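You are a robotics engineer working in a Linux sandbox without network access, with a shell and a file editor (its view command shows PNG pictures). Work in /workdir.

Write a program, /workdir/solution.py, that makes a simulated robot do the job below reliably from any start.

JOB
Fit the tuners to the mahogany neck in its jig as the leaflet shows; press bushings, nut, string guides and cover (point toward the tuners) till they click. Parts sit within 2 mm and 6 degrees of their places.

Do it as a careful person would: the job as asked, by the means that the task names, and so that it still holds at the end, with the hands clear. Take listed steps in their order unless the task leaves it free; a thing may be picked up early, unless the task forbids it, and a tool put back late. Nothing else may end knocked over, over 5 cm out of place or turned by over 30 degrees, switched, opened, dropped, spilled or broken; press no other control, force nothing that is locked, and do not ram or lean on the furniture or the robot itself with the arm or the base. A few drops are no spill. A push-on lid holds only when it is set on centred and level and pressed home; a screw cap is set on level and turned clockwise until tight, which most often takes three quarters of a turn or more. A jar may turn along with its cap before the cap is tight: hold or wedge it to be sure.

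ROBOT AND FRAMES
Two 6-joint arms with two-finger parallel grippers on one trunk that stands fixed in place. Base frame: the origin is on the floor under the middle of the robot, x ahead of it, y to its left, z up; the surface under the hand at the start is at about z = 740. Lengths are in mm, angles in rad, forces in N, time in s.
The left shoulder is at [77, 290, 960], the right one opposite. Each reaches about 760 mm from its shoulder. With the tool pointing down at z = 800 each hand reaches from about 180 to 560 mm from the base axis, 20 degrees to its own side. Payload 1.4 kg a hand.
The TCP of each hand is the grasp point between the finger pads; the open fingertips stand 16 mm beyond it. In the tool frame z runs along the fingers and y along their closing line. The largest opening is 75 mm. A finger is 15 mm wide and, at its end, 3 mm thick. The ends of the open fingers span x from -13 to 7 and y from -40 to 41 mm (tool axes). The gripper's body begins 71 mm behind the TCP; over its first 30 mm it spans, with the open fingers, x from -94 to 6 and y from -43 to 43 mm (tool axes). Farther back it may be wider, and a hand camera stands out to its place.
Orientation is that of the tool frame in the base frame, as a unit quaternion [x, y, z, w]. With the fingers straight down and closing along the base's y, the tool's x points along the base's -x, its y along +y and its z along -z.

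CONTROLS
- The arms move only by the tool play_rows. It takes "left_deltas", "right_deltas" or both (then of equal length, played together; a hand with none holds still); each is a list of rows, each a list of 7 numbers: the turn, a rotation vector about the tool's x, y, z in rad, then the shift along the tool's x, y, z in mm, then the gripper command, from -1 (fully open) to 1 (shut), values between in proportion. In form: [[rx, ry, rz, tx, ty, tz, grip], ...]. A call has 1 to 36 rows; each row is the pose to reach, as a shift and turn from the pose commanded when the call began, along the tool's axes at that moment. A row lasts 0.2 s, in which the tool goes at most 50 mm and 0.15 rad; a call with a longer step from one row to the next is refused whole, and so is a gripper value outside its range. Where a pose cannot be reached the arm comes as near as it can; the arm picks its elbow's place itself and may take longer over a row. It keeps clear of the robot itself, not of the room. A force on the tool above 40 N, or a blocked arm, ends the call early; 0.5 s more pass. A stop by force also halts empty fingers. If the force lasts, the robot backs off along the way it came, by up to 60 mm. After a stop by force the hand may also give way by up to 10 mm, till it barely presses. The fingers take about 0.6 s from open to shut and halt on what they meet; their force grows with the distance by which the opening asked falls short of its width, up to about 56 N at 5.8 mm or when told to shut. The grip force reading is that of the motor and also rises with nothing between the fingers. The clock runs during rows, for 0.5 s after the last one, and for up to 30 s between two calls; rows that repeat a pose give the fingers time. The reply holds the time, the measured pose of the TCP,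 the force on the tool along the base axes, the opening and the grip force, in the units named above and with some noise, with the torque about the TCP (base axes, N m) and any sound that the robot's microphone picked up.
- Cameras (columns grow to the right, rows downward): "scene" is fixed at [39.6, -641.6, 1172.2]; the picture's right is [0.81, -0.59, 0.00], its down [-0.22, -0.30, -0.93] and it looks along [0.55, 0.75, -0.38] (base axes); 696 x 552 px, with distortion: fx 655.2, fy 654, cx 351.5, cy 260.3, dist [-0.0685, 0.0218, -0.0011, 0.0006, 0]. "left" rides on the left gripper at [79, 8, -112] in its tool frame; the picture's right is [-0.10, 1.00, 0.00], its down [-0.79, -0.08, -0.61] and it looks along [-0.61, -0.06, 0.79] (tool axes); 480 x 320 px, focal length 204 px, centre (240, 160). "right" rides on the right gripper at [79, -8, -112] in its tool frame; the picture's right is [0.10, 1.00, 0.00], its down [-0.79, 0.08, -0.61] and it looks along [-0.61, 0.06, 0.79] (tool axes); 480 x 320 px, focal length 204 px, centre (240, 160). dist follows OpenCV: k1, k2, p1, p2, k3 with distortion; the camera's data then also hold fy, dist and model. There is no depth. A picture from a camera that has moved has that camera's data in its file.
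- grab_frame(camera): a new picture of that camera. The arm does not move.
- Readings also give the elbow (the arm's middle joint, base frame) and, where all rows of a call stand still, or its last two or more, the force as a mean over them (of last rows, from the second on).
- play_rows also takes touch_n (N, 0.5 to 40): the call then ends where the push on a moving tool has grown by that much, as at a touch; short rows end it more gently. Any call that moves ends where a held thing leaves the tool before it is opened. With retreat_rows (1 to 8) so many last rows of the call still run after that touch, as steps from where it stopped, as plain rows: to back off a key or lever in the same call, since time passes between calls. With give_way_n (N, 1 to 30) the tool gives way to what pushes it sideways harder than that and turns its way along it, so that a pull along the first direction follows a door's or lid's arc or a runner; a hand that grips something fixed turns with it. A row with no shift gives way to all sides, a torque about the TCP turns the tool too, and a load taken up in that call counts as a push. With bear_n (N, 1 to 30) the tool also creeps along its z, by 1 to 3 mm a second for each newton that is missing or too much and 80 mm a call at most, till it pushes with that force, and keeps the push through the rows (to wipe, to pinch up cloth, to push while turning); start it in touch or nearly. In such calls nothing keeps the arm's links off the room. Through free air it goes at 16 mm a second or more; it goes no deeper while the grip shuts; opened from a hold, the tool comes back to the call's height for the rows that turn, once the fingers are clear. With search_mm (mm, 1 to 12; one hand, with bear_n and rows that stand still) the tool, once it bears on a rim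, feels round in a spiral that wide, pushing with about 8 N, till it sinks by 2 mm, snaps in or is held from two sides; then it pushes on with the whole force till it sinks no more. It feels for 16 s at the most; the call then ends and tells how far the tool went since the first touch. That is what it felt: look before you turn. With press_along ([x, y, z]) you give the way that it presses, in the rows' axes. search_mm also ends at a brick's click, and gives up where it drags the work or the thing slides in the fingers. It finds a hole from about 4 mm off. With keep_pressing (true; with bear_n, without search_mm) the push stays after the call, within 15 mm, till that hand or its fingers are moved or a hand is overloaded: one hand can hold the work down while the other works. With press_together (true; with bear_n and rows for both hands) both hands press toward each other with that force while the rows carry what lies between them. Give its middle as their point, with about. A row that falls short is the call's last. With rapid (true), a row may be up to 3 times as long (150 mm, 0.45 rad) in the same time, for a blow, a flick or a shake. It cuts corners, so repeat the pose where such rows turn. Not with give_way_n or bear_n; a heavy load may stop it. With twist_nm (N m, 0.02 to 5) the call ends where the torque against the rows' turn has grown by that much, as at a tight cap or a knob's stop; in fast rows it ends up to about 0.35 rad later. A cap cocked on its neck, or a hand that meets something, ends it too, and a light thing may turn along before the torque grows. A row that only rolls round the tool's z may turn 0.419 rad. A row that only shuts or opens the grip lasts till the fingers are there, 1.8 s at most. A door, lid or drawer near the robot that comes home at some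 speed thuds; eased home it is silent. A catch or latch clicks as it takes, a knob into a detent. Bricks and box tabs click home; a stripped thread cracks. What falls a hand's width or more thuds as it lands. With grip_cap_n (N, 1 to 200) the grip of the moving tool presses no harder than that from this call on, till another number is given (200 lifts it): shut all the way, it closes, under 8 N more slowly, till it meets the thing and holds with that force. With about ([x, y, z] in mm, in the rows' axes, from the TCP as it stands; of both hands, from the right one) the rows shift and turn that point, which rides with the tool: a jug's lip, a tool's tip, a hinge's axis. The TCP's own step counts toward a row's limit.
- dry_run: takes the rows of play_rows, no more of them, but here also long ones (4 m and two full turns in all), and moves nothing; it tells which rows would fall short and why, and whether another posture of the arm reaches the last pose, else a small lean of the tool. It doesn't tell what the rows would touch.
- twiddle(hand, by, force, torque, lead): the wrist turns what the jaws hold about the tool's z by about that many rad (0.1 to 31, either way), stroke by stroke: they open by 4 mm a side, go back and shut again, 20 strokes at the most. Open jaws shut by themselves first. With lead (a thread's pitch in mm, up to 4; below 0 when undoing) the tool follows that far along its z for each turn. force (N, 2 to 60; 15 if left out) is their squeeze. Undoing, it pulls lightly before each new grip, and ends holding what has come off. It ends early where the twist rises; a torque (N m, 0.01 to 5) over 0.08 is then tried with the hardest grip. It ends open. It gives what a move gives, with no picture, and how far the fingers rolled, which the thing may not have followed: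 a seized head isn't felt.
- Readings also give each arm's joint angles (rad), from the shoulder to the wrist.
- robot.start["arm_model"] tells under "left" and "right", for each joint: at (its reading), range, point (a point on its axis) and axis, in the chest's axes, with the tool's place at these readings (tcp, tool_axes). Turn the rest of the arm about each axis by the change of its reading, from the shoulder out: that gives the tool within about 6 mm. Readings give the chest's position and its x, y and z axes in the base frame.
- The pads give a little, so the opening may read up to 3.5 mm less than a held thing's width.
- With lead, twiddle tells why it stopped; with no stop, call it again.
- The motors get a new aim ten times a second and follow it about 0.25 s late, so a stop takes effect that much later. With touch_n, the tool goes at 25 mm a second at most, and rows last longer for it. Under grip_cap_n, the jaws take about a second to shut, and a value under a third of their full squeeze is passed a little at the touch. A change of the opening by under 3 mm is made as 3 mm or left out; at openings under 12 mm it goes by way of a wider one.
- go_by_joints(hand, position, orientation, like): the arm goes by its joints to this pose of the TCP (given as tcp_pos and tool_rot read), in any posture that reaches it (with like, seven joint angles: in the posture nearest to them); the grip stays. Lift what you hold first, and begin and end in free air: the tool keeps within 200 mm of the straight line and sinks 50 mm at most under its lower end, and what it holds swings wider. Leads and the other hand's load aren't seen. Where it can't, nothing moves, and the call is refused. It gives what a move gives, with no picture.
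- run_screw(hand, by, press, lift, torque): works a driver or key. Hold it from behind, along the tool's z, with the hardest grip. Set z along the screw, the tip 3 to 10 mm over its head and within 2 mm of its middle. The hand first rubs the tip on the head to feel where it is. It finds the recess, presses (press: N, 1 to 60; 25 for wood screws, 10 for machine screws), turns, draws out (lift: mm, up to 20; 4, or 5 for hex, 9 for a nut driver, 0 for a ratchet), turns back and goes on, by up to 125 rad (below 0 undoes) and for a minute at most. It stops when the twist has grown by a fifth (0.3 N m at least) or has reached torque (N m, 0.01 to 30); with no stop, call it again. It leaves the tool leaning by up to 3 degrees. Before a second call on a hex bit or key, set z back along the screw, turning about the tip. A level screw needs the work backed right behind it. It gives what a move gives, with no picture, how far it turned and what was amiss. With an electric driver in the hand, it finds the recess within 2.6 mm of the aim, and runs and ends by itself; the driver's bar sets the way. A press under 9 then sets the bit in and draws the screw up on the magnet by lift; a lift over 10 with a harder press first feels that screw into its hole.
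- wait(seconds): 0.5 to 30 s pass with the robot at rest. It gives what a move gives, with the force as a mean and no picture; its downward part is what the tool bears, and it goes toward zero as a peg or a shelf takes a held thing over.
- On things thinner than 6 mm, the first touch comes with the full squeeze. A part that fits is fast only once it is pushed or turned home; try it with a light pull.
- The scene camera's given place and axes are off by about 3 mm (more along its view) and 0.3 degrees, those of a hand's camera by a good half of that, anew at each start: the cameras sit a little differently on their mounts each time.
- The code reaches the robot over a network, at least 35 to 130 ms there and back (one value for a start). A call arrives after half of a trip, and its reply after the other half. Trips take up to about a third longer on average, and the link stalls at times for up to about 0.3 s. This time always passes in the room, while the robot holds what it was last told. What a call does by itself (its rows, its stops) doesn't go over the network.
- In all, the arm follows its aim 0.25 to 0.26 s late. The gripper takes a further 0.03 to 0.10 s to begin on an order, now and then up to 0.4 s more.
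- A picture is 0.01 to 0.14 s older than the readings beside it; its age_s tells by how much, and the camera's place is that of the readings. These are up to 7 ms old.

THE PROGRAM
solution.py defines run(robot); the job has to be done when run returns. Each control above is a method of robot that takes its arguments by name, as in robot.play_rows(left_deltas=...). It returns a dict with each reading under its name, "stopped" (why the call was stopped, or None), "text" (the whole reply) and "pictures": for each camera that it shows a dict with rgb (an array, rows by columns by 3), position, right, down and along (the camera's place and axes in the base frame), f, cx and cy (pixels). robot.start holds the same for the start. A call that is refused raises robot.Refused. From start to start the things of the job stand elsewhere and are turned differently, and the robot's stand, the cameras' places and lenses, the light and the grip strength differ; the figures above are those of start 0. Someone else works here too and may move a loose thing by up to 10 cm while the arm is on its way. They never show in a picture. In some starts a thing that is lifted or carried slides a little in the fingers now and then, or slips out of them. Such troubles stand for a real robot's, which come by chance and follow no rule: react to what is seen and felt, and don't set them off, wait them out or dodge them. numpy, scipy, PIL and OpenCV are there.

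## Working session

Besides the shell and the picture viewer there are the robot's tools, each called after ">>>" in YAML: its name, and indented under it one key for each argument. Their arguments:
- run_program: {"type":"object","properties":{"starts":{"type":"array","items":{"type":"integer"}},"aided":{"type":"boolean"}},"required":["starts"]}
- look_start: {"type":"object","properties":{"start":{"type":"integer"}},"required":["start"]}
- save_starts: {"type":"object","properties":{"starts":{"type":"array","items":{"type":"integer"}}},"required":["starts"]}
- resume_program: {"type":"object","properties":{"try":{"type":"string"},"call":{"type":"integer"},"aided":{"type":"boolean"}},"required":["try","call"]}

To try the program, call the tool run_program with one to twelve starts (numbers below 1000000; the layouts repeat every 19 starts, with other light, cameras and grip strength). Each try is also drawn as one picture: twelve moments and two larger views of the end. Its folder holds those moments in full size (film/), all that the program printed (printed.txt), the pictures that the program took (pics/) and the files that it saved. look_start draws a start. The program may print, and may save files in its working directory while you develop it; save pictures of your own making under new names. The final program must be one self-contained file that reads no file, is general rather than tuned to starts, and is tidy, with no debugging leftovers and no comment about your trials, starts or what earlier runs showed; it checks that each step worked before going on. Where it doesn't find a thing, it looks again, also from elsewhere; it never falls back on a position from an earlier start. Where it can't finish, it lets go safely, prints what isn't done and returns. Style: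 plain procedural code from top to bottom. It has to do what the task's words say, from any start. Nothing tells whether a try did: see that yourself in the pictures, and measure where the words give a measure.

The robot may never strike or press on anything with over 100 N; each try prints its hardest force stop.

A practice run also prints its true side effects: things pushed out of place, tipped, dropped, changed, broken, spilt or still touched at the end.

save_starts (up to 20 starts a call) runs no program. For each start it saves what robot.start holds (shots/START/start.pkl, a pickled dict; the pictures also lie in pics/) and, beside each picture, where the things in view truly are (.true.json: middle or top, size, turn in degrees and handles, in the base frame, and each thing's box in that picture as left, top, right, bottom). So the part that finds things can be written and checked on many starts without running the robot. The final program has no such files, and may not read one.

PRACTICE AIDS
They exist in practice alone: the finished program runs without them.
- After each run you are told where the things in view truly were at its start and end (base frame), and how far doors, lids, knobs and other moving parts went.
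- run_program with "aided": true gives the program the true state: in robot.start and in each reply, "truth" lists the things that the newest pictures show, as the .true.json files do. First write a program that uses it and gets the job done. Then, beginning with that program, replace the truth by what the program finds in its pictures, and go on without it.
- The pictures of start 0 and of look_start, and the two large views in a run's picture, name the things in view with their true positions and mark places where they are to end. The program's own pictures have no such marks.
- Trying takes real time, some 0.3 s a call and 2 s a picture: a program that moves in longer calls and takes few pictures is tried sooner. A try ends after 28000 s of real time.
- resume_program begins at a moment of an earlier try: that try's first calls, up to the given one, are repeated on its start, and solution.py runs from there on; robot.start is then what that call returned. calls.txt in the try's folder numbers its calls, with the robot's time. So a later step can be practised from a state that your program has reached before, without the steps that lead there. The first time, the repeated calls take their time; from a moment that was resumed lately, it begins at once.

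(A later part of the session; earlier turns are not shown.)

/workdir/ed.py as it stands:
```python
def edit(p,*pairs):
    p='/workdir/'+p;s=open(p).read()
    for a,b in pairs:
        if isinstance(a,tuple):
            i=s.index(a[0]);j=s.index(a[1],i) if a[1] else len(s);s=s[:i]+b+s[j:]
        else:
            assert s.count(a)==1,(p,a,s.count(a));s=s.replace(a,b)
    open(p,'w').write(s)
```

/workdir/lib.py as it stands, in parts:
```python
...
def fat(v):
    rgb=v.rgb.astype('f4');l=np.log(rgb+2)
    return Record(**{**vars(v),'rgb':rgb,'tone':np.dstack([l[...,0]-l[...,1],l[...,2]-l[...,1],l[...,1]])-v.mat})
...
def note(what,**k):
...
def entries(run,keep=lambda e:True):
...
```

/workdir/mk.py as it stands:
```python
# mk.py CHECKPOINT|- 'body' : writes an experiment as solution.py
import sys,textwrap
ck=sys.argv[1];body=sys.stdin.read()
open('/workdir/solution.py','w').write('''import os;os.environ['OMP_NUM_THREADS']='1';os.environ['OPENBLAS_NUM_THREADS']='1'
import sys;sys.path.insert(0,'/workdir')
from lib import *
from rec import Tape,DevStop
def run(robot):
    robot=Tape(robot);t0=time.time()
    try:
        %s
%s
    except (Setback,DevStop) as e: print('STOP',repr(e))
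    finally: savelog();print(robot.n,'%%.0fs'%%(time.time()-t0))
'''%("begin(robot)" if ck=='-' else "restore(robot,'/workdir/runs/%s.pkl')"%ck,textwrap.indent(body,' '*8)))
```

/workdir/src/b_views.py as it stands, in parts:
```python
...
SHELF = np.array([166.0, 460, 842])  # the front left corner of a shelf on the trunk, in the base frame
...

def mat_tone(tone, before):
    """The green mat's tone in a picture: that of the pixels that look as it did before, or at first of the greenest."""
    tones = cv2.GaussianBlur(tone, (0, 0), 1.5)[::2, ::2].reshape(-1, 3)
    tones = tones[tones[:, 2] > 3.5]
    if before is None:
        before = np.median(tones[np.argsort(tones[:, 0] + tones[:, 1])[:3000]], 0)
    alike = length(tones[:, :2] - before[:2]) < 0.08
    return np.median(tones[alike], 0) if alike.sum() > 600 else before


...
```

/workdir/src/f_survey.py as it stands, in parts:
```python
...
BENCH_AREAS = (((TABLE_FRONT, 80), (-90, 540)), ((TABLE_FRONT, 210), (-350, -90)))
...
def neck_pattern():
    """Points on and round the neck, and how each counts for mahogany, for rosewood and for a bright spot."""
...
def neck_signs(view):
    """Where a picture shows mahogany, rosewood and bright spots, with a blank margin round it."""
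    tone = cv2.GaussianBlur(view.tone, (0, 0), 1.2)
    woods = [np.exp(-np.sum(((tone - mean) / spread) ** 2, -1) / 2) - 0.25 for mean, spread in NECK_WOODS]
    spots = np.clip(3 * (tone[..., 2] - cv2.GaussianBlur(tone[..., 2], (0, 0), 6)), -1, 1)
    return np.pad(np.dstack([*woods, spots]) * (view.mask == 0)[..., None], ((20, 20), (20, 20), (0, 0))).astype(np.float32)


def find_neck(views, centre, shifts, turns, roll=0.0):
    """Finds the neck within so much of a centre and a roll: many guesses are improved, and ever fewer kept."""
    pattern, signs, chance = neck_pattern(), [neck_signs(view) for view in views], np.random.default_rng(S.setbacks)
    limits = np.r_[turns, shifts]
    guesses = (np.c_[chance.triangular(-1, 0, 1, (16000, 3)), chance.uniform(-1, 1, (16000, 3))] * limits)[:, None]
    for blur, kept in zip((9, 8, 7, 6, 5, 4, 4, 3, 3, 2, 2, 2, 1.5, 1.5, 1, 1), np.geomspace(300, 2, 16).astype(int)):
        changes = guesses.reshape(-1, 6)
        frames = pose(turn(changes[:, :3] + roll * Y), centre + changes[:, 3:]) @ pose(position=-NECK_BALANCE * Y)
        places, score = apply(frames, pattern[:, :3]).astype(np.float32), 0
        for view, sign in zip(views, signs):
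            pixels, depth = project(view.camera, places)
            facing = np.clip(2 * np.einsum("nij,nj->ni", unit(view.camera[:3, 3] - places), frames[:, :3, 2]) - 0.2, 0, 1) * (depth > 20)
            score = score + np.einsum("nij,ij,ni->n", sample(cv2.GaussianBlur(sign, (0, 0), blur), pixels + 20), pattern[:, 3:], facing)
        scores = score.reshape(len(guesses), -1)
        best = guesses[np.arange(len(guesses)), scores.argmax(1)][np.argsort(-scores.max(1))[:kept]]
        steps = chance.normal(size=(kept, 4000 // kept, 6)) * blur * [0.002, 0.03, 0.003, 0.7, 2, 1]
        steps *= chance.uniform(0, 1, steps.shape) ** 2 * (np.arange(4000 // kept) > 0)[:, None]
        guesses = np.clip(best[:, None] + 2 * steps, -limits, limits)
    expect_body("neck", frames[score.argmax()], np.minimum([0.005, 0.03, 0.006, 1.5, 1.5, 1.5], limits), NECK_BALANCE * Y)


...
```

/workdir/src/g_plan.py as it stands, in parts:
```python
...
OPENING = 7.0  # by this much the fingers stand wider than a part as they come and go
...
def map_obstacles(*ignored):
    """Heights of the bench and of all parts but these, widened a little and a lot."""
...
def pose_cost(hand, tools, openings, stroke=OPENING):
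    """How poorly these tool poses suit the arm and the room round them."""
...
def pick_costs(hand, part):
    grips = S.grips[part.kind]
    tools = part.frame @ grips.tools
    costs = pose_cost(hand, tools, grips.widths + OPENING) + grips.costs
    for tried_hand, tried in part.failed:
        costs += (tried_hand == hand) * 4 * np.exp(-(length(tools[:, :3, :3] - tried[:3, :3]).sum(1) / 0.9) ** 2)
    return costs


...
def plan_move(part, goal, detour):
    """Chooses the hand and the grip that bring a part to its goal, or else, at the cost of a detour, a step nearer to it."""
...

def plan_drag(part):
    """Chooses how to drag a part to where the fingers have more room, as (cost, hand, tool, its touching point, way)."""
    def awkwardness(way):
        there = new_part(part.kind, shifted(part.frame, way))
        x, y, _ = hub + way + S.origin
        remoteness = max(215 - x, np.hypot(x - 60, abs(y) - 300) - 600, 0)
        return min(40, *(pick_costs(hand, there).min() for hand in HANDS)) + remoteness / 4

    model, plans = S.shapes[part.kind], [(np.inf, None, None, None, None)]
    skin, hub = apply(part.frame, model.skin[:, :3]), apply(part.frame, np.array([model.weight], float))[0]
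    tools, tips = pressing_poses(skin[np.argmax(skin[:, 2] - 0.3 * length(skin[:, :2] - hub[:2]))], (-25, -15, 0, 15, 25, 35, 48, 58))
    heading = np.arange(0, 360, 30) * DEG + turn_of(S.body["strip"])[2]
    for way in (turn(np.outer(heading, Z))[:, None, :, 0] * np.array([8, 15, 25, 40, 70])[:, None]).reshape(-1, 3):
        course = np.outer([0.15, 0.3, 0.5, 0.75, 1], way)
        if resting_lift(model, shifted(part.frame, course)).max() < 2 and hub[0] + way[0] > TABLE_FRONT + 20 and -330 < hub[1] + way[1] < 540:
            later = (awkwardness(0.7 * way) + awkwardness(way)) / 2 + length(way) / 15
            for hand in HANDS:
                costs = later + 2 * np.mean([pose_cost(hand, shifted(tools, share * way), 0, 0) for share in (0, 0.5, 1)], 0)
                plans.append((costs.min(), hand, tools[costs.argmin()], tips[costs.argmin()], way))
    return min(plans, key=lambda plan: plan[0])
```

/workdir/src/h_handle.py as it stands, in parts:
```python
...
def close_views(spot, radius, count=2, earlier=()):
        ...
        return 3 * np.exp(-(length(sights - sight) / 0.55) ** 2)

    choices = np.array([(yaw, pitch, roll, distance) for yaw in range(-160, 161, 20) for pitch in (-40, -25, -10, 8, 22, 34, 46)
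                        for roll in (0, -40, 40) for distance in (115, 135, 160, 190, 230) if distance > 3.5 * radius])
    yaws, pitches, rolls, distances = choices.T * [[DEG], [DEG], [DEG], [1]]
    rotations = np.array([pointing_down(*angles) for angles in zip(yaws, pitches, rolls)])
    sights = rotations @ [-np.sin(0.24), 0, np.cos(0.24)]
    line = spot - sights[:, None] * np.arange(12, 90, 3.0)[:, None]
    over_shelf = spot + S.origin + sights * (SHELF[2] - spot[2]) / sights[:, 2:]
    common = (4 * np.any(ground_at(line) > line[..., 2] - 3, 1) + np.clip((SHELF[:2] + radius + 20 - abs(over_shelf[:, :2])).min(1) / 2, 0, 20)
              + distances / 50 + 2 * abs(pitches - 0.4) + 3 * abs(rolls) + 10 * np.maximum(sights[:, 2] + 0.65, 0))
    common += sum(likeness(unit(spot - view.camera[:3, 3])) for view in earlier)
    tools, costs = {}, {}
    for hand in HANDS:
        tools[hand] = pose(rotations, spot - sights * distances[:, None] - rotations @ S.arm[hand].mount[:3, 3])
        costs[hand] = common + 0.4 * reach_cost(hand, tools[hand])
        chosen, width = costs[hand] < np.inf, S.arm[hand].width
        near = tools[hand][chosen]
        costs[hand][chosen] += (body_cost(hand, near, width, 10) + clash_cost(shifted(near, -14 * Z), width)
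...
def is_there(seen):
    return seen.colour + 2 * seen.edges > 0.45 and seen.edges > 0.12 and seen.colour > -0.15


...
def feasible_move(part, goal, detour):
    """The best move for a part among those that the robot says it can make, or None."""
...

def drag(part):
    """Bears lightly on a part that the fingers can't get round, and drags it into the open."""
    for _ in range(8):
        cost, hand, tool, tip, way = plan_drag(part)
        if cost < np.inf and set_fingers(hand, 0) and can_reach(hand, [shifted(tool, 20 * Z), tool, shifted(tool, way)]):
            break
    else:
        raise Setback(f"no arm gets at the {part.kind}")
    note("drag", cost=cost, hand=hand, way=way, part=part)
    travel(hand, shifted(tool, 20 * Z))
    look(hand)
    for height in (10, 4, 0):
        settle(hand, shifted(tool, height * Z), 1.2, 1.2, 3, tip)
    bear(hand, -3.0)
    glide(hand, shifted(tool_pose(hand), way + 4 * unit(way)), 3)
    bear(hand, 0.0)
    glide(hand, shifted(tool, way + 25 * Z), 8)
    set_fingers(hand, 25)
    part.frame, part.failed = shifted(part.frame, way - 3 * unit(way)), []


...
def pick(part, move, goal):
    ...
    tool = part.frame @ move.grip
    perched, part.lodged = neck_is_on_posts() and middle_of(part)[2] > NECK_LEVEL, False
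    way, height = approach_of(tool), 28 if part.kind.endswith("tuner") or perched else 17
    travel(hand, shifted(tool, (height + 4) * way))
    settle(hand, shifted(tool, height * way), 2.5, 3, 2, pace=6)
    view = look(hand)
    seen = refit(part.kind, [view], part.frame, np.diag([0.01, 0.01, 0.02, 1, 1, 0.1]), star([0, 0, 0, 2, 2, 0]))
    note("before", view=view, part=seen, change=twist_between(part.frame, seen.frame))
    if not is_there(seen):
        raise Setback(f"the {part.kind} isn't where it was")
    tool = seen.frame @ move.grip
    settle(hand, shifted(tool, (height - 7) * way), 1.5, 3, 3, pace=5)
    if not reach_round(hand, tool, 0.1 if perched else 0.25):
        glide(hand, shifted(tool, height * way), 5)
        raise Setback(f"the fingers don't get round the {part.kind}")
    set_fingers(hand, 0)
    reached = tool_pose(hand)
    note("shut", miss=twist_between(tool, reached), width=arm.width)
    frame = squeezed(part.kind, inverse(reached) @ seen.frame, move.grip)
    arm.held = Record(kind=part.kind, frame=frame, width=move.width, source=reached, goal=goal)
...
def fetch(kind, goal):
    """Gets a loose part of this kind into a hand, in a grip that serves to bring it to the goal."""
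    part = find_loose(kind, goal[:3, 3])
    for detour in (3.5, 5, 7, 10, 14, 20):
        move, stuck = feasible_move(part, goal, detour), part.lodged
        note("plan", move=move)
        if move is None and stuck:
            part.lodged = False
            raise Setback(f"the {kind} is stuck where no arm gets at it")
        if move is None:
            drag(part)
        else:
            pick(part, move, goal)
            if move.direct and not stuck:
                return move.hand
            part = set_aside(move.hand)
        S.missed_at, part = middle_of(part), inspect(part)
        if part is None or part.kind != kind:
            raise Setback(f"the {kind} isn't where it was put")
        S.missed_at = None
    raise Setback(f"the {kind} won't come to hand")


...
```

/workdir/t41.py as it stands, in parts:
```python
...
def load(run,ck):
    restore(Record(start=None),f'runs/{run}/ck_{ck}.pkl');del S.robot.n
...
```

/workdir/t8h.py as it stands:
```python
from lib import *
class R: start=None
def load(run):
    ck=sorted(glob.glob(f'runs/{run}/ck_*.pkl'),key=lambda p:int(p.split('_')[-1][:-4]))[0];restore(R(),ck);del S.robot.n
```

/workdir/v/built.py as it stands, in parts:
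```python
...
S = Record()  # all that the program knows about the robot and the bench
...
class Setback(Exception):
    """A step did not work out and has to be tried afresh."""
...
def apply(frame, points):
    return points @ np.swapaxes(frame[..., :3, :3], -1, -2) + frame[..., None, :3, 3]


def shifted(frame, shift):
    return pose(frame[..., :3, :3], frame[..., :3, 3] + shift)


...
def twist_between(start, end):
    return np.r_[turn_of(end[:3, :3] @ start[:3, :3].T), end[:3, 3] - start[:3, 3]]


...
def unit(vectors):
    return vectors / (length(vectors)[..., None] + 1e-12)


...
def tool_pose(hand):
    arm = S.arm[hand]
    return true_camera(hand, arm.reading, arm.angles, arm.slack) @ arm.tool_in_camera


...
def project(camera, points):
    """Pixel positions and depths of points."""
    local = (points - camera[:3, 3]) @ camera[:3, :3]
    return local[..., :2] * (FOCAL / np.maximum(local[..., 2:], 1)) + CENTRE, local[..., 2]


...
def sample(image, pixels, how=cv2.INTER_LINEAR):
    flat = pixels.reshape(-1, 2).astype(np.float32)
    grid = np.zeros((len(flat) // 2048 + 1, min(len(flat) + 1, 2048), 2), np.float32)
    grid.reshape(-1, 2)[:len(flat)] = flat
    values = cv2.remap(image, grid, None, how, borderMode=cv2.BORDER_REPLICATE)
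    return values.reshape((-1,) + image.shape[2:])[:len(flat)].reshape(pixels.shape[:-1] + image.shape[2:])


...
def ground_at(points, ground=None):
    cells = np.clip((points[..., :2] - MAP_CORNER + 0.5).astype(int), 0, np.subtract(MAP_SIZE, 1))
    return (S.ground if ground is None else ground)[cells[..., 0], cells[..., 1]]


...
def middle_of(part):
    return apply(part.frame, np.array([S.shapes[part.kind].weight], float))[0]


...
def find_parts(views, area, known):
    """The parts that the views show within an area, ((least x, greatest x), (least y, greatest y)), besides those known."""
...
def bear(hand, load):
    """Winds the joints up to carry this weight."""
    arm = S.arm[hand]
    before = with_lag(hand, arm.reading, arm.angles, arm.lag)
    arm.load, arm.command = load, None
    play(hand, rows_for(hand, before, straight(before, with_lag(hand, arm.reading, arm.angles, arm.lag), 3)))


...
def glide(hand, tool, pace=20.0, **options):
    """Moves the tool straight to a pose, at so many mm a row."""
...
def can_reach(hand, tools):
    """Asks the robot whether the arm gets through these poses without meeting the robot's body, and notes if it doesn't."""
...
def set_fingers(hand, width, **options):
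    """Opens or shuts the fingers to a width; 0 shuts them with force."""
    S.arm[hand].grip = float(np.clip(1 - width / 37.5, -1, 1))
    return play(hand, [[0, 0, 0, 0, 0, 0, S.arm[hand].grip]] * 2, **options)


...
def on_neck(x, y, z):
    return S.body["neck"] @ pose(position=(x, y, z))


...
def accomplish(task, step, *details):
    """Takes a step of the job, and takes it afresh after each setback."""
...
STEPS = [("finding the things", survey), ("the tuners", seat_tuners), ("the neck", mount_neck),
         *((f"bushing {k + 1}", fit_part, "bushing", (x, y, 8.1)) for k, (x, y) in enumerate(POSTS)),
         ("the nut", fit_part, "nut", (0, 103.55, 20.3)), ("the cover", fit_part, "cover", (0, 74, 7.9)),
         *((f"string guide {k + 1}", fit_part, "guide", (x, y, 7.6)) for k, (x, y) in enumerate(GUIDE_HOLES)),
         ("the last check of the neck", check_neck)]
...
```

```bash
cd /workdir && python - <<'E'
import pickle,re,numpy as np
rows=pickle.load(open('runs/087_start59/rows.pkl','rb'))
for h,k,rc,bc,cc,tc,n,t,rd,q in rows:
    m=re.search(r'fall short: row ([\d, ]+) \(row \d+: ([^;]*); short by ([\d.]+) mm',t)
    room=17-6*np.sqrt(bc)
    s='OK' if not m else 'first %d/%d %s %s'%(int(m.group(1).split(',')[0]),n,m.group(2)[-12:],m.group(3))
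    print(h[0],k,'reach %.1f room %.0f clash %.1f'%(rc,room,cc),s,np.round(q,1) if m else '')
E
```

```text
l (0, -15, 0) reach 0.0 room 15 clash 0.0 OK 
l (0, -25, 0) reach 0.0 room 17 clash 0.0 OK 
l (15, -25, 0) reach 0.0 room 17 clash 0.0 OK 
l (345, -25, 0) reach 0.0 room 17 clash 0.0 OK 
l (30, -25, 0) reach 0.0 room 16 clash 0.0 OK 
l (330, -25, 0) reach 0.0 room 16 clash 0.0 OK 
l (15, -15, 15) reach 0.0 room 16 clash 0.0 OK 
l (345, -15, -15) reach 0.0 room 16 clash 0.0 OK 
l (330, -15, -15) reach 0.0 room 15 clash 0.0 OK 
l (30, -15, 15) reach 0.0 room 15 clash 0.0 OK 
l (0, -15, -15) reach 0.0 room 15 clash 0.0 OK 
l (0, -15, 15) reach 0.0 room 15 clash 0.0 OK 
l (345, -15, 0) reach 0.0 room 13 clash 0.0 OK 
l (15, -15, 0) reach 0.0 room 13 clash 0.0 OK 
l (45, -25, 15) reach 0.0 room 17 clash 0.0 OK 
l (0, -25, 15) reach 0.0 room 17 clash 0.0 OK 
l (315, -25, -15) reach 0.0 room 17 clash 0.0 OK 
l (30, -25, 15) reach 0.0 room 17 clash 0.0 OK 
l (330, -25, -15) reach 0.0 room 17 clash 0.0 OK 
l (345, -25, -15) reach 0.0 room 17 clash 0.0 OK 
l (15, -25, 15) reach 0.0 room 17 clash 0.0 OK 
l (0, -25, -15) reach 0.0 room 17 clash 0.0 OK 
l (15, -25, -15) reach 0.0 room 16 clash 0.0 OK 
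l (345, -25, 15) reach 0.0 room 16 clash 0.0 OK 
l (45, -35, 0) reach 0.0 room 15 clash 0.0 OK 
l (315, -35, 0) reach 0.0 room 15 clash 0.0 OK 
l (315, -15, -15) reach 0.0 room 13 clash 0.0 OK 
l (45, -15, 15) reach 0.0 room 13 clash 0.0 OK 
l (300, -25, -15) reach 0.0 room 13 clash 0.0 OK 
l (60, -25, 15) reach 0.0 room 13 clash 0.0 OK 
l (30, -35, -15) reach 0.0 room 15 clash 0.0 OK 
l (330, -35, 15) reach 0.0 room 15 clash 0.0 OK 
l (60, -35, 15) reach 0.0 room 17 clash 0.2 OK 
l (300, -35, -15) reach 0.0 room 17 clash 0.2 OK 
l (300, 0, -30) reach 0.0 room 16 clash 0.0 OK 
l (60, 0, 30) reach 0.0 room 16 clash 0.0 OK 
l (30, -15, 30) reach 0.0 room 17 clash 0.0 OK 
l (330, -15, -30) reach 0.0 room 17 clash 0.0 OK 
l (300, -15, -30) reach 0.0 room 17 clash 0.0 OK 
l (315, -15, -30) reach 0.0 room 17 clash 0.0 OK 
l (60, -15, 30) reach 0.0 room 17 clash 0.0 OK 
l (45, -15, 30) reach 0.0 room 17 clash 0.0 OK 
l (75, -15, 30) reach 0.0 room 16 clash 0.0 OK 
l (285, -15, -30) reach 0.0 room 16 clash 0.0 OK 
l (75, 0, 30) reach 0.0 room 14 clash 0.0 OK 
l (285, 0, -30) reach 0.0 room 14 clash 0.0 OK 
l (285, -25, -30) reach 0.0 room 17 clash 0.0 OK 
l (0, -25, -30) reach 0.0 room 17 clash 0.0 OK 
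l (0, -25, 30) reach 0.0 room 17 clash 0.0 OK 
l (75, -25, 30) reach 0.0 room 17 clash 0.0 OK 
l (15, -15, 30) reach 0.0 room 14 clash 0.0 OK 
l (0, -15, -30) reach 0.0 room 14 clash 0.0 OK 
l (345, -15, -30) reach 0.0 room 14 clash 0.0 OK 
l (0, -15, 30) reach 0.0 room 14 clash 0.0 OK 
l (285, 15, -30) reach 0.0 room 12 clash 0.0 OK 
l (300, 15, -30) reach 0.0 room 12 clash 0.0 OK 
l (60, 15, 30) reach 0.0 room 12 clash 0.0 first 3/10 robot's body 5.0 [0.6 0.5 2.3 1.  1.8 1.8]
l (45, -25, 0) reach 0.0 room 9 clash 0.0 OK 
l (315, -25, 0) reach 0.0 room 9 clash 0.0 OK 
l (30, -15, 0) reach 0.0 room 8 clash 0.0 OK 
r (345, -15, 15) reach 0.1 room 14 clash 0.0 OK 
r (345, -25, 15) reach 0.2 room 17 clash 0.0 OK 
r (0, 0, 15) reach 0.2 room 13 clash 0.0 OK 
r (315, -25, 0) reach 0.4 room 14 clash 0.0 OK 
r (315, -35, 0) reach 0.3 room 17 clash 0.0 OK 
r (330, -25, 15) reach 0.0 room 13 clash 0.0 OK 
r (330, -35, 15) reach 0.0 room 17 clash 0.0 OK 
r (0, -15, 15) reach 0.7 room 17 clash 0.0 OK 
r (330, -25, 0) reach 0.9 room 17 clash 0.0 OK 
r (330, -15, 0) reach 1.0 room 14 clash 0.0 OK 
r (15, 0, 15) reach 0.5 room 13 clash 0.0 OK 
r (0, -15, 30) reach 0.0 room 17 clash 0.0 OK 
r (345, -25, 30) reach 0.0 room 17 clash 0.0 OK 
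r (0, -25, 30) reach 0.0 room 17 clash 0.0 OK 
r (15, -15, 30) reach 0.2 room 17 clash 0.0 OK 
r (60, 15, 30) reach 0.5 room 17 clash 0.0 OK 
r (75, 25, 30) reach 0.3 room 16 clash 0.0 OK 
r (60, 25, 30) reach 0.0 room 13 clash 0.0 OK 
r (30, 0, 15) reach 1.3 room 13 clash 0.0 OK 
r (0, -25, 15) reach 1.4 room 17 clash 0.0 OK 
r (90, 35, 30) reach 0.4 room 17 clash 0.0 OK 
r (75, 35, 30) reach 0.0 room 13 clash 0.0 OK 
r (345, -35, 30) reach 0.0 room 17 clash 0.6 OK 
r (345, -15, 30) reach 0.0 room 10 clash 0.0 OK 
r (15, -15, 15) reach 2.3 room 17 clash 0.0 OK 
r (315, -15, 0) reach 0.8 room 9 clash 0.0 OK 
r (345, -15, 0) reach 2.7 room 17 clash 0.0 OK 
r (30, -15, 30) reach 1.7 room 17 clash 0.0 OK 
r (345, 0, 0) reach 2.1 room 11 clash 0.0 OK 
r (105, 48, 15) reach 0.0 room 10 clash 0.0 OK 
r (45, 0, 30) reach 1.2 room 12 clash 0.0 OK 
r (330, -15, 15) reach 0.0 room 7 clash 0.0 OK 
r (90, 25, 30) reach 1.8 room 17 clash 0.0 OK 
r (315, -25, -15) reach 2.7 room 17 clash 0.0 OK 
r (120, 48, 15) reach 0.2 room 15 clash 1.4 OK 
r (75, 15, 30) reach 2.0 room 17 clash 0.0 OK 
r (0, 0, 0) reach 3.2 room 14 clash 0.0 OK 
r (45, 0, 15) reach 2.8 room 13 clash 0.0 OK 
r (345, 0, 15) reach 0.0 room 6 clash 0.0 OK 
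r (90, 48, 30) reach 0.0 room 17 clash 1.5 OK 
r (120, 35, 15) reach 1.1 room 9 clash 0.0 OK 
r (345, -25, 0) reach 3.8 room 17 clash 0.0 OK 
r (105, 35, 15) reach 0.2 room 7 clash 0.0 OK 
r (105, 35, 30) reach 2.5 room 17 clash 0.0 OK 
r (60, 35, 30) reach 0.0 room 7 clash 0.0 OK 
r (330, 0, 0) reach 1.4 room 6 clash 0.0 OK 
r (315, -15, -15) reach 4.8 room 17 clash 0.0 OK 
r (75, 15, 15) reach 1.2 room 5 clash 0.0 OK 
r (90, 35, 15) reach 0.0 room 4 clash 0.0 OK 
r (90, 25, 15) reach 0.4 room 4 clash 0.0 OK 
r (330, -25, 30) reach 0.2 room 4 clash 0.0 first 9/10 robot's body 21.0 [ 1.1  0.8  1.9 -0.1  1.2  1.9]
r (105, 25, 15) reach 1.1 room 4 clash 0.0 OK 
r (75, 25, 15) reach 0.1 room 2 clash 0.0 first 8/10 robot's body 5.0 [ 1.2  0.9  1.4  0.5  1.2 -0.1]
r (90, 48, 15) reach 0.0 room 4 clash 0.0 OK 
r (120, 48, 0) reach 0.0 room 3 clash 0.0 first 10/10 robot's body 11.0 [ 1.1  0.8  1.7  0.1  0.9 -0.7]
r (135, 35, 15) reach 4.0 room 8 clash 0.0 first 11/11 robot's body 11.0 [ 1.2  1.3  0.6  1.3  0.9 -1.3]
r (90, 15, 15) reach 2.3 room 4 clash 0.0 OK 
r (120, 25, 15) reach 2.8 room 2 clash 0.0 first 10/11 robot's body 16.0 [ 1.2  1.2  0.8  1.2  1.  -0.9]
r (60, 0, 30) reach 9.2 room 17 clash 0.0 OK 
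r (15, 0, 0) reach 10.4 room 11 clash 0.0 OK 
```

```bash
cd /workdir && for r in runs/06[4-9]_* runs/07[0-9]_* runs/08[0-6]_*; do [ -f $r/log.txt ] && awk -v r=$r '/ plan move=hand/{c=$0; sub(/.*cost=/,"",c); if (c+0>28) {print r, $0; n=6}} / drag cost/{print r, substr($0,1,130); n=6} n>0 && /setback|aside|checkpoint/ {print "      ->", substr($0,1,90); n=0}' $r/log.txt; done | grep -v 086_start59 | cut -c1-170 | head -70
```

```text
runs/064_start1 1136 plan move=hand=left width=43.00 direct=False cost=33.71
      -> 1170 aside off=[-0.2 -0.1 -0.1  0.4 -0.9  1.9] part=<nut [ -86.6 -140.6  751.1] t72 c0.00 
runs/064_start1 1512 drag cost=1.10 hand=left way=[13.   7.5  0. ] part=<guide [-104.   385.5  741.4] t70 c0.83 e0.31>
      -> 1564 aside off=[-0.9  0.1 -0.1  0.7  0.6  6.1] part=<guide [-78.  310.6 751.1] t113 c0.00 
runs/064_start11 2342 drag cost=7.28 hand=left way=[-8.  0.  0.] part=<bushing [ 11.9   6.6 793.5] t180 c0.66 e0.25>
      -> 2370 setback trouble=the bushing isn't where it was put
runs/064_start2 1722 drag cost=36.76 hand=left way=[-0.1 70.   0. ] part=<cover [-162.2  359.2  742.7] t39 c0.73 e0.46>
      -> 1749 setback trouble=the cover isn't where it was put
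runs/064_start2 2046 drag cost=1.13 hand=left way=[15.  0.  0.] part=<guide [-100.3  223.2  745.6] t91 c0.74 e0.23>
runs/064_start2 2072 drag cost=1.05 hand=left way=[15.  0.  0.] part=<guide [-98.4 225.2 741.6] t73 c0.74 e0.20>
runs/064_start2 2098 drag cost=0.62 hand=left way=[8. 0. 0.] part=<guide [-96.5 224.8 741.7] t73 c0.75 e0.21>
      -> 2139 setback trouble=the guide isn't in the fingers as it should be
runs/064_start2 2836 drag cost=1.21 hand=left way=[8. 0. 0.] part=<guide [-103.8  355.   743.5] t83 c0.66 e0.27>
      -> 2887 aside off=[ 0.   0.1 -0.1 -0.9 -0.5 -0.6] part=<guide [-72.5 153.5 741.5] t73 c0.00 e
runs/064_start4 1472 drag cost=1.06 hand=left way=[15.   0.1  0. ] part=<guide [ 65.2 249.6 741.5] t73 c1.06 e0.15>
      -> 1502 setback trouble=the guide isn't where it was put
runs/069_start10 1480 drag cost=1.06 hand=left way=[-7.5 13.   0. ] part=<guide [-145.9  248.5  750.5] t73 c0.66 e0.35>
      -> 1529 aside off=[-0.6  0.3  0.1 -0.4 -0.8  0.1] part=<guide [-127.2  313.4  750.5] t73 c0.0
runs/069_start4 1143 plan move=hand=left width=43.00 direct=False cost=30.12
      -> 1169 aside off=[ 0.2  0.6  0.  -0.7 -0.2  0.3] part=<nut [ 86.  312.  747.4] t126 c0.00 e0
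runs/070_start8 615 plan move=hand=left width=9.50 direct=False cost=30.36
      -> 635 aside off=[-0.2 -0.4  0.   0.9  0.4  0.9] part=<nut [-78.5 411.5 745.6] t90 c0.00 e0.0
runs/070_start8 651 plan move=hand=left width=9.50 direct=False cost=35.11
      -> 672 aside off=[-0.1  0.3 -0.1  2.2 -0.4  0.2] part=<nut [ 87.  240.  742.2] t90 c0.00 e0.0
runs/070_start8 688 plan move=hand=left width=9.50 direct=False cost=40.80
      -> 713 aside off=[ 0.3 -0.5  0.2  0.9  0.8  0.2] part=<nut [-74.5 303.5 745.6] t90 c0.00 e0.0
runs/071_start25 926 drag cost=0.94 hand=left way=[-8.  0.  0.] part=<bushing [-159.7   65.5  744.1] t63 c0.85 e0.46>
runs/071_start25 953 drag cost=0.99 hand=left way=[-8.  0.  0.] part=<bushing [-158.7   66.   743.4] t66 c0.79 e0.41>
runs/071_start25 982 drag cost=0.94 hand=left way=[-8.  0.  0.] part=<bushing [-160.    65.6  744.1] t63 c0.64 e0.47>
runs/071_start25 1012 drag cost=0.94 hand=left way=[-8.  0.  0.] part=<bushing [-159.6   65.7  743.8] t63 c0.79 e0.40>
runs/071_start25 1040 drag cost=1.02 hand=left way=[-13.   -7.5   0. ] part=<bushing [-161.3   67.6  743.8] t63 c0.86 e0.43>
runs/071_start25 1066 plan move=hand=left width=9.10 direct=False cost=30.04
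      -> 1094 setback trouble=the bushing has slid in the fingers
runs/071_start31 1879 drag cost=1.05 hand=left way=[-15.   0.   0.] part=<guide [-160.6  370.6  741.7] t73 c0.53 e0.27>
      -> 1934 checkpoint name=string guide 2
runs/071_start38 264 drag cost=14.01 hand=right way=[  7.5 -13.    0. ] part=<far tuner [  40.8 -100.8  756.8] t90 c0.63 e0.29>
      -> 313 aside off=[ 0.1 -0.   0.1  0.3  0.1  1.2] part=<far tuner [ -84.2 -167.   750.5] t7 c0
runs/080_start103 205 drag cost=40.53 hand=right way=[-6.9 -4.1  0. ] part=<far tuner [-133.8 -201.3  752.1] t104 c0.74 e0.25>
runs/080_start103 233 drag cost=40.53 hand=right way=[-7.   3.9  0. ] part=<far tuner [-137.2 -201.7  752.2] t105 c0.93 e0.36>
runs/080_start103 264 drag cost=40.53 hand=right way=[-4.1  6.9  0. ] part=<far tuner [-137.9 -201.   752.2] t105 c0.92 e0.38>
      -> 324 setback trouble=the far tuner isn't in the fingers as it should be
runs/080_start103 422 drag cost=40.53 hand=right way=[-4.1  6.9  0. ] part=<far tuner [-141.4 -194.4  752.2] t105 c0.91 e0.34>
      -> 491 setback trouble=the far tuner isn't in the fingers as it should be
runs/080_start139 899 drag cost=0.94 hand=left way=[-8. -0.  0.] part=<bushing [-159.3   65.1  744.2] t63 c0.80 e0.41>
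runs/080_start139 926 drag cost=1.01 hand=left way=[-15.  -0.   0.] part=<bushing [-159.5   66.1  744. ] t63 c0.76 e0.50>
      -> 967 setback trouble=the bushing isn't in the fingers as it should be
runs/080_start139 2186 plan move=hand=left width=43.00 direct=False cost=34.95
      -> 2215 aside off=[-0.   0.2  0.   1.1  0.   0.7] part=<nut [-81.9 145.  747.4] t126 c0.00 e0
runs/080_start139 2461 drag cost=1.05 hand=left way=[13.   7.5  0. ] part=<guide [-92.6 166.4 741.8] t73 c0.95 e0.31>
      -> 2565 checkpoint name=string guide 1
runs/086_start115 1168 plan move=hand=left width=9.50 direct=False cost=28.04
      -> 1189 aside off=[ 0.8  0.2 -0.  -0.1 -0.8  0.4] part=<nut [ -88.7 -148.8  751.3] t90 c0.00 
runs/086_start115 1653 drag cost=1.13 hand=left way=[15. -0.  0.] part=<guide [-103.8  385.3  741.6] t73 c0.72 e0.26>
      -> 1704 aside off=[-0.1  0.4 -0.3 -0.5 -0.9 -0.5] part=<guide [-70.2 139.8 741.5] t73 c0.00 e
runs/086_start124 1331 drag cost=1.06 hand=left way=[-13.    7.5   0. ] part=<guide [-145.6  247.   750.4] t68 c0.49 e0.43>
      -> 1388 checkpoint name=string guide 1
runs/086_start126 2429 drag cost=1.05 hand=left way=[-13.    7.5   0. ] part=<guide [-161.   370.3  742.2] t73 c0.67 e0.31>
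      -> 2485 aside off=[ 0.2 -0.  -0.3 -0.4  0.5  1. ] part=<guide [-130.   313.4  760.1] t113 c0.
      -> 1240 setback trouble=the cover isn't where it was put
      -> 1305 setback trouble=the cover isn't where it was
      -> 1352 setback trouble=the cover isn't where it was
      -> 1768 setback trouble=the cover isn't where it was
      -> 1820 setback trouble=the cover isn't where it was
      -> 1865 setback trouble=the cover isn't where it was
      -> 1923 setback trouble=the cover isn't where it was
      -> 1974 setback trouble=the fingers don't get round the cover
      -> 2069 setback trouble=the cover isn't where it was
      -> 2132 setback trouble=the cover isn't where it was
      -> 2179 setback trouble=the right hand didn't get to its place
      -> 2227 setback trouble=the cover isn't where it was
```

```bash
cd /workdir && sed -n '/^def sights_of/,/^def views_on/p' src/d_parts.py; python - <<'E'
from t8h import *
load('086_start59')
for e in entries('086_start59',lambda e:e['what']=='before' and e['part'].kind=='cover'):
    v=e['view'];p=e['part']
    px,d=project(v.camera,apply(p.frame,S.shapes['cover'].skin[:,:3]))
    print(e['call'],np.mean(sample(v.mask,px,cv2.INTER_NEAREST)>0).round(2),p.colour,p.edges, (v.camera[:3,3]+S.origin).round())
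E
```

```text
def sights_of(model, frames, view):
    """The direction to the camera in each part frame, and the nearest tabulated direction."""
    sight = unit(apply(inverse(frames), view.camera[None, :3, 3])[:, 0] - model.weight)
    return sight, (sight @ SIGHTS.T).argmax(1)


def visible_skin(model, frames, view, count):
    """Points spread evenly over what shows of the part, their materials, and the area of each."""
    sight, nearest = sights_of(model, frames, view)
    facing = sight @ model.skin[:, 3:6].T
    index, area = choose(np.maximum(facing, 0) * model.skin_seen[nearest] * model.patch, count)
    skin = model.skin[index]
    mirrored = 2 * np.take_along_axis(facing, index, 1)[..., None] * skin[..., 3:6] - sight[:, None]
    low = (skin[..., 6] == STEEL) & (np.sum(mirrored * frames[:, None, 2, :3], -1) < 0.05)
    steep = (skin[..., 6] == IVORY) & (np.sum(skin[..., 3:6] * frames[:, None, 2, :3], -1) < 0.45)
    return apply(frames, skin[..., :3]), np.select([low, steep], [MIRROR, SHADED], skin[..., 6]).astype(int), area


def visible_edges(model, frames, view, count):
    """Points spread along the part's outline and creases, their directions, and the length of each."""
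    sight, nearest = sights_of(model, frames, view)
    edges = model.edges
    first, second = sight @ edges[:, 6:9].T > 0, sight @ edges[:, 9:12].T > 0
    crease = np.sum(edges[:, 6:9] * edges[:, 9:12], 1) < 0.5
    shown = ((first != second) + 0.5 * (first & second & crease)) * model.edge_seen[nearest]
    index, step = choose(shown * edges[:, 12] * np.sqrt(np.maximum(1 - (sight @ edges[:, 3:6].T) ** 2, 0)), count)
    return apply(frames, edges[index, :3]), edges[index, 3:6] @ np.swapaxes(frames[:, :3, :3], 1, 2), step


def unhidden(view, points, pixels):
    """Which points are behind neither the gripper nor the bench."""
    line = points + np.multiply.outer([1.5, 5, 10, 18], unit(view.camera[:3, 3] - points))
    return (sample(view.mask, pixels, cv2.INTER_NEAREST) == 0) & np.all(ground_at(line, S.footing) < line[..., 2] + 0.5, 0)


def resting_lift(model, frames):
    """How far each pose has to be raised to just touch the ground."""
    points = apply(frames, model.hull)
    return (ground_at(points, S.footing) - points[..., 2]).max(-1)


def resolution(view, point):
    return FOCAL / max(project(view.camera, point)[1], 1)


def in_sight(view, point, margin=0.0):
    pixel, depth = project(view.camera, np.asarray(point, float))
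    border = 3 + margin * FOCAL / max(depth, 1)
    return (depth > 30 and np.all(pixel > border) and np.all(pixel < np.array(PICTURE[::-1]) - border)
            and not view.mask[int(pixel[1]), int(pixel[0])])


def rough_poses(model, views, spot, anchor, count):
    """The poses with a point of the part near a spot that best fit the colours in the views, trying all attitudes."""
    rotations, level = model.attitudes.rotations, model.attitudes.level
    near = ground_at(spot + np.vstack([circle(0, 0, share * (model.radius + 4), 0, 24) for share in (0.3, 0.6, 1)]))
    if np.ptp(near) < 1:
        keep = level | (np.arange(len(level)) % 3 == 0)
        rotations, level = rotations[keep], level[keep]
    steps = np.linspace(-model.scatter, model.scatter, 7)
    shifts = np.array([(x, y, 0) for x in steps for y in steps if np.hypot(x, y) < 1.1 * model.scatter])
    frames = pose(rotations, spot - rotations @ np.array(anchor, float))
    hull = apply(frames, model.hull).astype(np.float32)
    lifts = np.stack([(ground_at(hull + shift, S.footing) - hull[..., 2]).max(1) for shift in shifts.astype(np.float32)], 1)
    middle = np.median(lifts, 1, keepdims=True)
    frames, score = shifted(frames, middle * Z), 0
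    for view in views:
        points, material, area = visible_skin(model, frames, view, 48)
        centres = spot + shifts + lifts[..., None] * Z
        moves = project(view.camera, centres)[0] - project(view.camera, spot + middle[..., None] * Z)[0]
        pixels = project(view.camera, points)[0][:, None].astype(np.float32) + moves[:, :, None].astype(np.float32)
        pixels[..., 1] = np.clip(pixels[..., 1], 0, PICTURE[0] - 1) + (PICTURE[0] * material[:, None]).astype(np.float32)
        maps = evidence(view).reshape(-1, PICTURE[1])
        score = score + sample(maps, pixels).sum(-1) * area[:, None] * min(resolution(view, spot), 1.5)
    best = score.argmax(1)
    rows = np.arange(len(best))
    frames, score = shifted(frames, shifts[best] + (lifts[rows, best][:, None] - middle) * Z), score[rows, best]
    chosen = []
    marks = apply(frames, model.hull[::len(model.hull) // 8]) if model.spins else apply(frames, np.outer([0, 12], Z))
    for wanted, quota in ((level, count // 2), (~level, count)):
        left = np.where(wanted, score, -np.inf)
        while len(chosen) < quota and left.max() > -np.inf:
            chosen.append(left.argmax())
            left[length(marks - marks[chosen[-1]]).max(1) < 0.2 * model.radius + 1] = -np.inf
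    return frames[chosen], level[chosen]


def edge_errors(model, frames, view, reach, count=72):
    """Matches the part's edges in a view; gives their points, gains, errors in pixels and merits."""
    points, tangents, step = visible_edges(model, frames, view, count)
    pixels, normals, gain, _ = edge_geometry(view.camera, points, tangents)
    steps = np.arange(-np.ceil(reach) - 1, np.ceil(reach) + 1.1, 1.0 if reach > 2.5 else 0.5)
    slopes = np.dstack([sample(view.slopes[..., k:k + 3].copy(), pixels[:, :, None] + normals[:, :, None] * steps[:, None]).reshape(-1, len(steps), 3)
                        for k in (0, 3)]).reshape(-1, len(steps), 2, 3)
    flat = normals.reshape(-1, 1, 2, 1).astype(np.float32)
    across = length(slopes[:, :, 0] * flat[:, :, 0] + slopes[:, :, 1] * flat[:, :, 1])
    clarity = across**2 / (np.sum(slopes**2, (2, 3)) + 0.02)
    merit = clarity**2 * across / (across + 0.5) * np.exp(-0.5 * (steps / reach) ** 2) * (abs(steps) <= reach)
    error, merit = best_peaks(across, merit, steps)
    free = unhidden(view, points, pixels)
    return points, gain, error.reshape(free.shape), merit.reshape(free.shape) * free, step[:, None] * free


def refine(model, views, frames, prior, twists=0.0, rests=True, reaches=(3.0, 2.2, 1.5, 1.0, 0.8)):
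    """Pulls the poses onto the edges in the views.

    The prior is each pose's information matrix, and the twists tell how far each pose starts from the expected one.
    """
    total = np.zeros((len(frames), 6)) + twists
    for reach in reaches:
        hub = apply(frames, np.array([model.weight], float))
        slopes, errors, weights, scales = [], [], [], []
        for view in views:
            evidence(view)
            size = resolution(view, hub[0, 0])
            points, gain, error, merit, step = edge_errors(model, frames, view, max(reach * size, 1.5))
            slopes.append(np.concatenate([np.cross(points - hub, gain), gain], -1))
            errors.append(error)
            weights.append(merit * step * size / 3)
            scales.append(np.full(error.shape, max(reach * size / 3, 0.45)))
        slopes, errors, weights, scales = (np.concatenate(each, 1) for each in (slopes, errors, weights, scales))
        fixed, pull = prior + np.diag([20, 20, 20, 0.1, 0.1, 0.1]), -np.einsum("hij,hj->hi", np.broadcast_to(prior, (len(frames), 6, 6)), total)
        fixed = np.broadcast_to(fixed, (len(frames), 6, 6)).copy()
        if rests:
            fixed[:, 5, 5] += np.where(prior[..., 0, 0] > 1e3, 30, 1)
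            pull[:, 5] += np.where(prior[..., 0, 0] > 1e3, 30, 1) * np.clip(resting_lift(model, frames), -2, 2)
        move = np.zeros((len(frames), 6))
        for _ in range(3):
            weight = weights / (scales**2 + (errors - np.einsum("hni,hi->hn", slopes, move)) ** 2)
            weighted = np.swapaxes(slopes * weight[..., None], 1, 2)
            move = np.linalg.solve(fixed + weighted @ slopes, pull[..., None] + weighted @ errors[..., None])[..., 0]
        total += move
        spin = turn(move[:, :3])
        frames = pose(spin @ frames[:, :3, :3], np.einsum("hij,hj->hi", spin, frames[:, :3, 3] - hub[:, 0]) + hub[:, 0] + move[:, 3:])
    return frames


def appraise(model, views, frames):
    """For each pose: the evidence for it, and the shares of its colours and of its edges that fit."""
    colour = area_seen = edges = length_seen = 1e-6
    for view in views:
        maps, size = evidence(view), resolution(view, frames[0, :3, 3])
        points, material, area = visible_skin(model, frames, view, 240)
        pixels = project(view.camera, points)[0]
        area = (area * min(size, 1.5))[:, None] * unhidden(view, points, pixels)
        area_seen = area_seen + np.sum(area * np.array([1, 1, 1, 1, 0.3, 0.5])[material], 1)
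        pixels[..., 1] = np.clip(pixels[..., 1], 0, PICTURE[0] - 1) + PICTURE[0] * material
        colour = colour + np.sum(area * sample(maps.reshape(-1, PICTURE[1]), pixels), 1)
        _, _, error, merit, step = edge_errors(model, frames, view, 1.5, 120)
        step = step * min(size, 1.5)
        edges = edges + np.sum(merit * np.exp(-(error / (0.5 + 0.25 * size)) ** 2) * step, 1)
        length_seen = length_seen + step.sum(1)
    return colour + 4 * (edges - 0.15 * length_seen), colour / area_seen, edges / length_seen


def views_on(views, spot, count=3):
1305 0.11 -0.5970650870876008 0.05260753151390531 [159. 169. 915.]
1352 0.45 -0.5906957250040875 0.03720354621716025 [153. 178. 920.]
1768 0.58 -0.6314612561831732 0.03575393997656758 [151. 178. 917.]
1820 0.96 -0.4596140786344646 0.02500663848701007 [141. 201. 921.]
1865 0.02 -0.5834372882196293 0.10030196926257372 [161. 168. 913.]
1923 0.6 -0.6673619405213992 0.030885209643635607 [150. 178. 918.]
1964 0.0 0.7758896649517419 0.6315100648346432 [174. 179. 919.]
2069 0.01 -0.5527908882779107 0.15861762945185942 [160. 172. 926.]
2132 0.53 -0.6492682787269614 0.032646315547315306 [152. 181. 921.]
2227 0.85 -0.7404494817920447 0.025050428617794888 [146. 187. 921.]
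2270 0.01 -0.6032130028952459 0.11475526679983132 [161. 166. 916.]
2318 0.0 -0.3202607169615499 0.24247657350201102 [165. 164. 915.]
```

```bash
cd /workdir && python - <<'E'
from ed import edit
edit('src/g_plan.py',
('''def plan_drag(part):
    """Chooses how to drag a part to where the fingers have more room, as (cost, hand, tool, its touching point, way)."""
''','''def plan_drag(part, run_up, shortest):
    """Chooses how to drag a part to where the fingers have more room, as (cost, hand, tool, its touching point, way).

    With a run-up the fingertips start behind the part's top, so as to hook it.
    """
'''),
('''np.array([8, 15, 25, 40, 70])[:, None]).reshape(-1, 3):
        course = np.outer([0.15, 0.3, 0.5, 0.75, 1], way)
''','''np.unique(np.maximum([8, 15, 25, 40, 70], shortest))[:, None]).reshape(-1, 3):
        course, start = np.outer([0.15, 0.3, 0.5, 0.75, 1], way), -run_up * unit(way)
'''),
('''                costs = later + 2 * np.mean([pose_cost(hand, shifted(tools, share * way), 0, 0) for share in (0, 0.5, 1)], 0)
                plans.append((costs.min(), hand, tools[costs.argmin()], tips[costs.argmin()], way))
''','''                costs = later + 2 * np.mean([pose_cost(hand, shifted(tools, shift), 0, 0) for shift in (start, way / 2, way)], 0)
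                plans.append((costs.min(), hand, shifted(tools[costs.argmin()], start), tips[costs.argmin()], way))
'''),
('''    costs = pose_cost(hand, tools, grips.widths + OPENING) + grips.costs
    for tried_hand''','''    costs = pose_cost(hand, tools, grips.widths + OPENING) + grips.costs
    costs += 4 * (shelf_gap(middle_of(part), (tools @ S.arm[hand].mount)[:, :3, 3] + 17 * Z) < 15)
    for tried_hand'''))
edit('src/b_views.py',
('''def mat_tone(''','''def shelf_gap(spot, cameras):
    """By how much the lines of sight from these places to a spot clear the shelf."""
    share = np.minimum((SHELF[2] - spot[2]) / np.maximum(cameras[..., 2:] - spot[2], 1), 1)
    return (abs(spot + S.origin + share * (cameras - spot))[..., :2] - SHELF[:2]).max(-1)


def mat_tone('''))
edit('src/h_handle.py',
('''    over_shelf = spot + S.origin + sights * (SHELF[2] - spot[2]) / sights[:, 2:]
    common = (4 * np.any(ground_at(line) > line[..., 2] - 3, 1) + np.clip((SHELF[:2] + radius + 20 - abs(over_shelf[:, :2])).min(1) / 2, 0, 20)
''','''    common = (4 * np.any(ground_at(line) > line[..., 2] - 3, 1) + np.clip((radius + 20 - shelf_gap(spot, spot - 999 * sights)) / 2, 0, 20)
'''),
('''def drag(part):
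    """Bears lightly on a part that the fingers can't get round, and drags it into the open."""
    for _ in range(8):
        cost, hand, tool, tip, way = plan_drag(part)
        if cost < np.inf and set_fingers(hand, 0) and can_reach(hand, [shifted(tool, 20 * Z), tool, shifted(tool, way)]):
            break
    else:
        raise Setback(f"no arm gets at the {part.kind}")
''','''def drag(part, attempt):
    """Bears lightly on a part that the fingers can't get round, and drags it into the open; tells whether an arm got there."""
    run_up = 7 * (attempt % 2)
    for arm in S.arm.values():
        arm.refused = []
    for _ in range(8):
        cost, hand, tool, tip, way = plan_drag(part, run_up, 8 + 4 * attempt)
        if cost < np.inf and set_fingers(hand, 0) and can_reach(hand, [shifted(tool, shift) for shift in (20 * Z, -8 * Z, way - 8 * Z)]):
            break
    else:
        return False
'''),
('''    glide(hand, shifted(tool_pose(hand), way + 4 * unit(way)), 3)
    bear(hand, 0.0)
    glide(hand, shifted(tool, way + 25 * Z), 8)
    set_fingers(hand, 25)
    part.frame, part.failed = shifted(part.frame, way - 3 * unit(way)), []
''','''    glide(hand, shifted(tool_pose(hand), way + (4 + run_up / 2) * unit(way)), 3)
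    bear(hand, 0.0)
    glide(hand, shifted(tool, way + 25 * Z), 8)
    set_fingers(hand, 25)
    part.frame, part.failed = shifted(part.frame, way - 3 * unit(way)), []
    return True
'''),
('''    if not is_there(seen):
        raise Setback(f"the {part.kind} isn't where it was")
    tool = seen.frame @ move.grip
''','''    if not is_there(seen) and shelf_gap(middle_of(part), view.camera[:3, 3]) > 15:
        raise Setback(f"the {part.kind} isn't where it was")
    seen = seen if is_there(seen) else part
    tool = seen.frame @ move.grip
'''),
('''    for detour in (3.5, 5, 7, 10, 14, 20):
        move, stuck = feasible_move(part, goal, detour), part.lodged
        note("plan", move=move)
        if move is None and stuck:
            part.lodged = False
            raise Setback(f"the {kind} is stuck where no arm gets at it")
        if move is None:
            drag(part)
        else:
            pick(part, move, goal)
''','''    for attempt, detour in enumerate((3.5, 5, 7, 10, 14, 20)):
        move, stuck = feasible_move(part, goal, detour), part.lodged
        note("plan", move=move)
        awkward = move is None or (move.cost > 45 and attempt % 3 < 2)
        if stuck or not awkward or not drag(part, attempt + S.setbacks % 2):
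            if move is None:
                part.lodged = False
                raise Setback(f"no arm gets at the {kind}")
            set_fingers(move.hand, move.width + OPENING)
            pick(part, move, goal)
'''))
edit('src/f_survey.py',
('''def find_neck(views, centre, shifts, turns, roll=0.0):
    """Finds the neck within so much of a centre and a roll: many guesses are improved, and ever fewer kept."""
    pattern, signs, chance = neck_pattern(), [neck_signs(view) for view in views], np.random.default_rng(S.setbacks)
''','''def neck_scores(frames, views, signs):
    """How well the neck's pattern fits the signs in the views, for each of these poses."""
    pattern = neck_pattern()
    places, scores = apply(frames, pattern[:, :3]).astype(np.float32), 0
    for view, sign in zip(views, signs):
        pixels, depth = project(view.camera, places)
        facing = np.clip(2 * np.einsum("nij,nj->ni", unit(view.camera[:3, 3] - places), frames[:, :3, 2]) - 0.2, 0, 1) * (depth > 20)
        scores = scores + np.einsum("nij,ij,ni->n", sample(sign, pixels + 20), pattern[:, 3:], facing)
    return scores


def find_neck(views, centre, shifts, turns, roll=0.0):
    """Finds the neck within so much of a centre and a roll: many guesses are improved, and ever fewer kept."""
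    signs, chance = [neck_signs(view) for view in views], np.random.default_rng(S.setbacks)
'''),
('''        places, score = apply(frames, pattern[:, :3]).astype(np.float32), 0
        for view, sign in zip(views, signs):
            pixels, depth = project(view.camera, places)
            facing = np.clip(2 * np.einsum("nij,nj->ni", unit(view.camera[:3, 3] - places), frames[:, :3, 2]) - 0.2, 0, 1) * (depth > 20)
            score = score + np.einsum("nij,ij,ni->n", sample(cv2.GaussianBlur(sign, (0, 0), blur), pixels + 20), pattern[:, 3:], facing)
''','''        blurred = [cv2.GaussianBlur(sign, (0, 0), blur) for sign in signs]
        score = np.concatenate([neck_scores(batch, views, blurred) for batch in np.array_split(frames, 16)])
'''))
E
cat > t92.py <<'E'
import resource,tracemalloc
from t8h import *
load('086_start59')
e=next(iter(entries('086_start59',lambda e:e['what']=='survey')))
views=[fat(v) if not hasattr(v,'tone') else v for v in e['views']]
rss=lambda:resource.getrusage(resource.RUSAGE_SELF).ru_maxrss//1024
print(rss(),len(views));tracemalloc.start()
t=time.time();b=S.body['neck'].copy();find_neck(views,(135,250,764),(60,60,1),(0.002,0.005,0.1));print('neck',time.time()-t,tracemalloc.get_traced_memory(),twist_between(b,S.body['neck']).round(2));tracemalloc.reset_peak()
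t=time.time();S.parts=[]
for a in BENCH_AREAS: S.parts+=find_parts(views,a,S.parts)
print('parts',time.time()-t,tracemalloc.get_traced_memory(),rss(),len(S.parts));tracemalloc.reset_peak()
for k in ('cover','bushing','nut','guide'):
    p=[p for p in S.parts if p.kind==k][0];map_obstacles(p);t=time.time()
    plan_move(p,on_neck(0,74,7.9),3.5);print(k,time.time()-t,tracemalloc.get_traced_memory());tracemalloc.reset_peak()
t=time.time();plan_drag(p,7,8);print('drag',time.time()-t,tracemalloc.get_traced_memory(),rss())
E
python t92.py
```

```text
200 15Traceback (most recent call last):
  File "/workdir/t92.py", line 8, in <module>
    t=time.time();b=S.body['neck'].copy();find_neck(views,(135,250,764),(60,60,1),(0.002,0.005,0.1));print('neck',time.time()-t,tracemalloc.get_traced_memory(),twist_between(b,S.body['neck']).round(2));tracemalloc.reset_peak()
                                          ~~~~~~~~~^^^^^^^^^^^^^^^^^^^^^^^^^^^^^^^^^^^^^^^^^^^^^^^^^
  File "/workdir/src/f_survey.py", line 92, in find_neck
    signs, chance = [neck_signs(view) for view in views], np.random.default_rng(S.setbacks)
                     ~~~~~~~~~~^^^^^^
  File "/workdir/src/f_survey.py", line 73, in neck_signs
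    tone = cv2.GaussianBlur(view.tone, (0, 0), 1.2)
cv2.error: OpenCV(4.12.0) /io/opencv/modules/imgproc/src/smooth.dispatch.cpp:618: error: (-215:Assertion failed) !_src.empty() in function 'GaussianBlur'
```

```bash
cd /workdir && sed -i "s/views=\[fat(v) if not hasattr(v,'tone') else v for v in e\['views'\]\]/views=[fat(v) for v in e['views']]/" t92.py && python t92.py
```

```text
201 15
neck 27.93562650680542 (541134, 102140537) [0. 0. 0. 0. 0. 0.]
parts 54.90273952484131 (111236531, 217430137) 413 16
cover 19.241949796676636 (126330285, 163297964)
bushing 16.641662120819092 (126330716, 338019958)
nut 10.912392377853394 (126331139, 175642240)
guide 4.74774432182312 (126331260, 181705760)
drag 18.051218271255493 (126331465, 150789693) 525
```

```bash
cd /workdir && python build.py v/built.py && python mk.py 086_start59/ck_1162 <<'E'
accomplish(*STEPS[S.done])
E
```

```text
unused top: set()
undefined: set()
2864 lines
```

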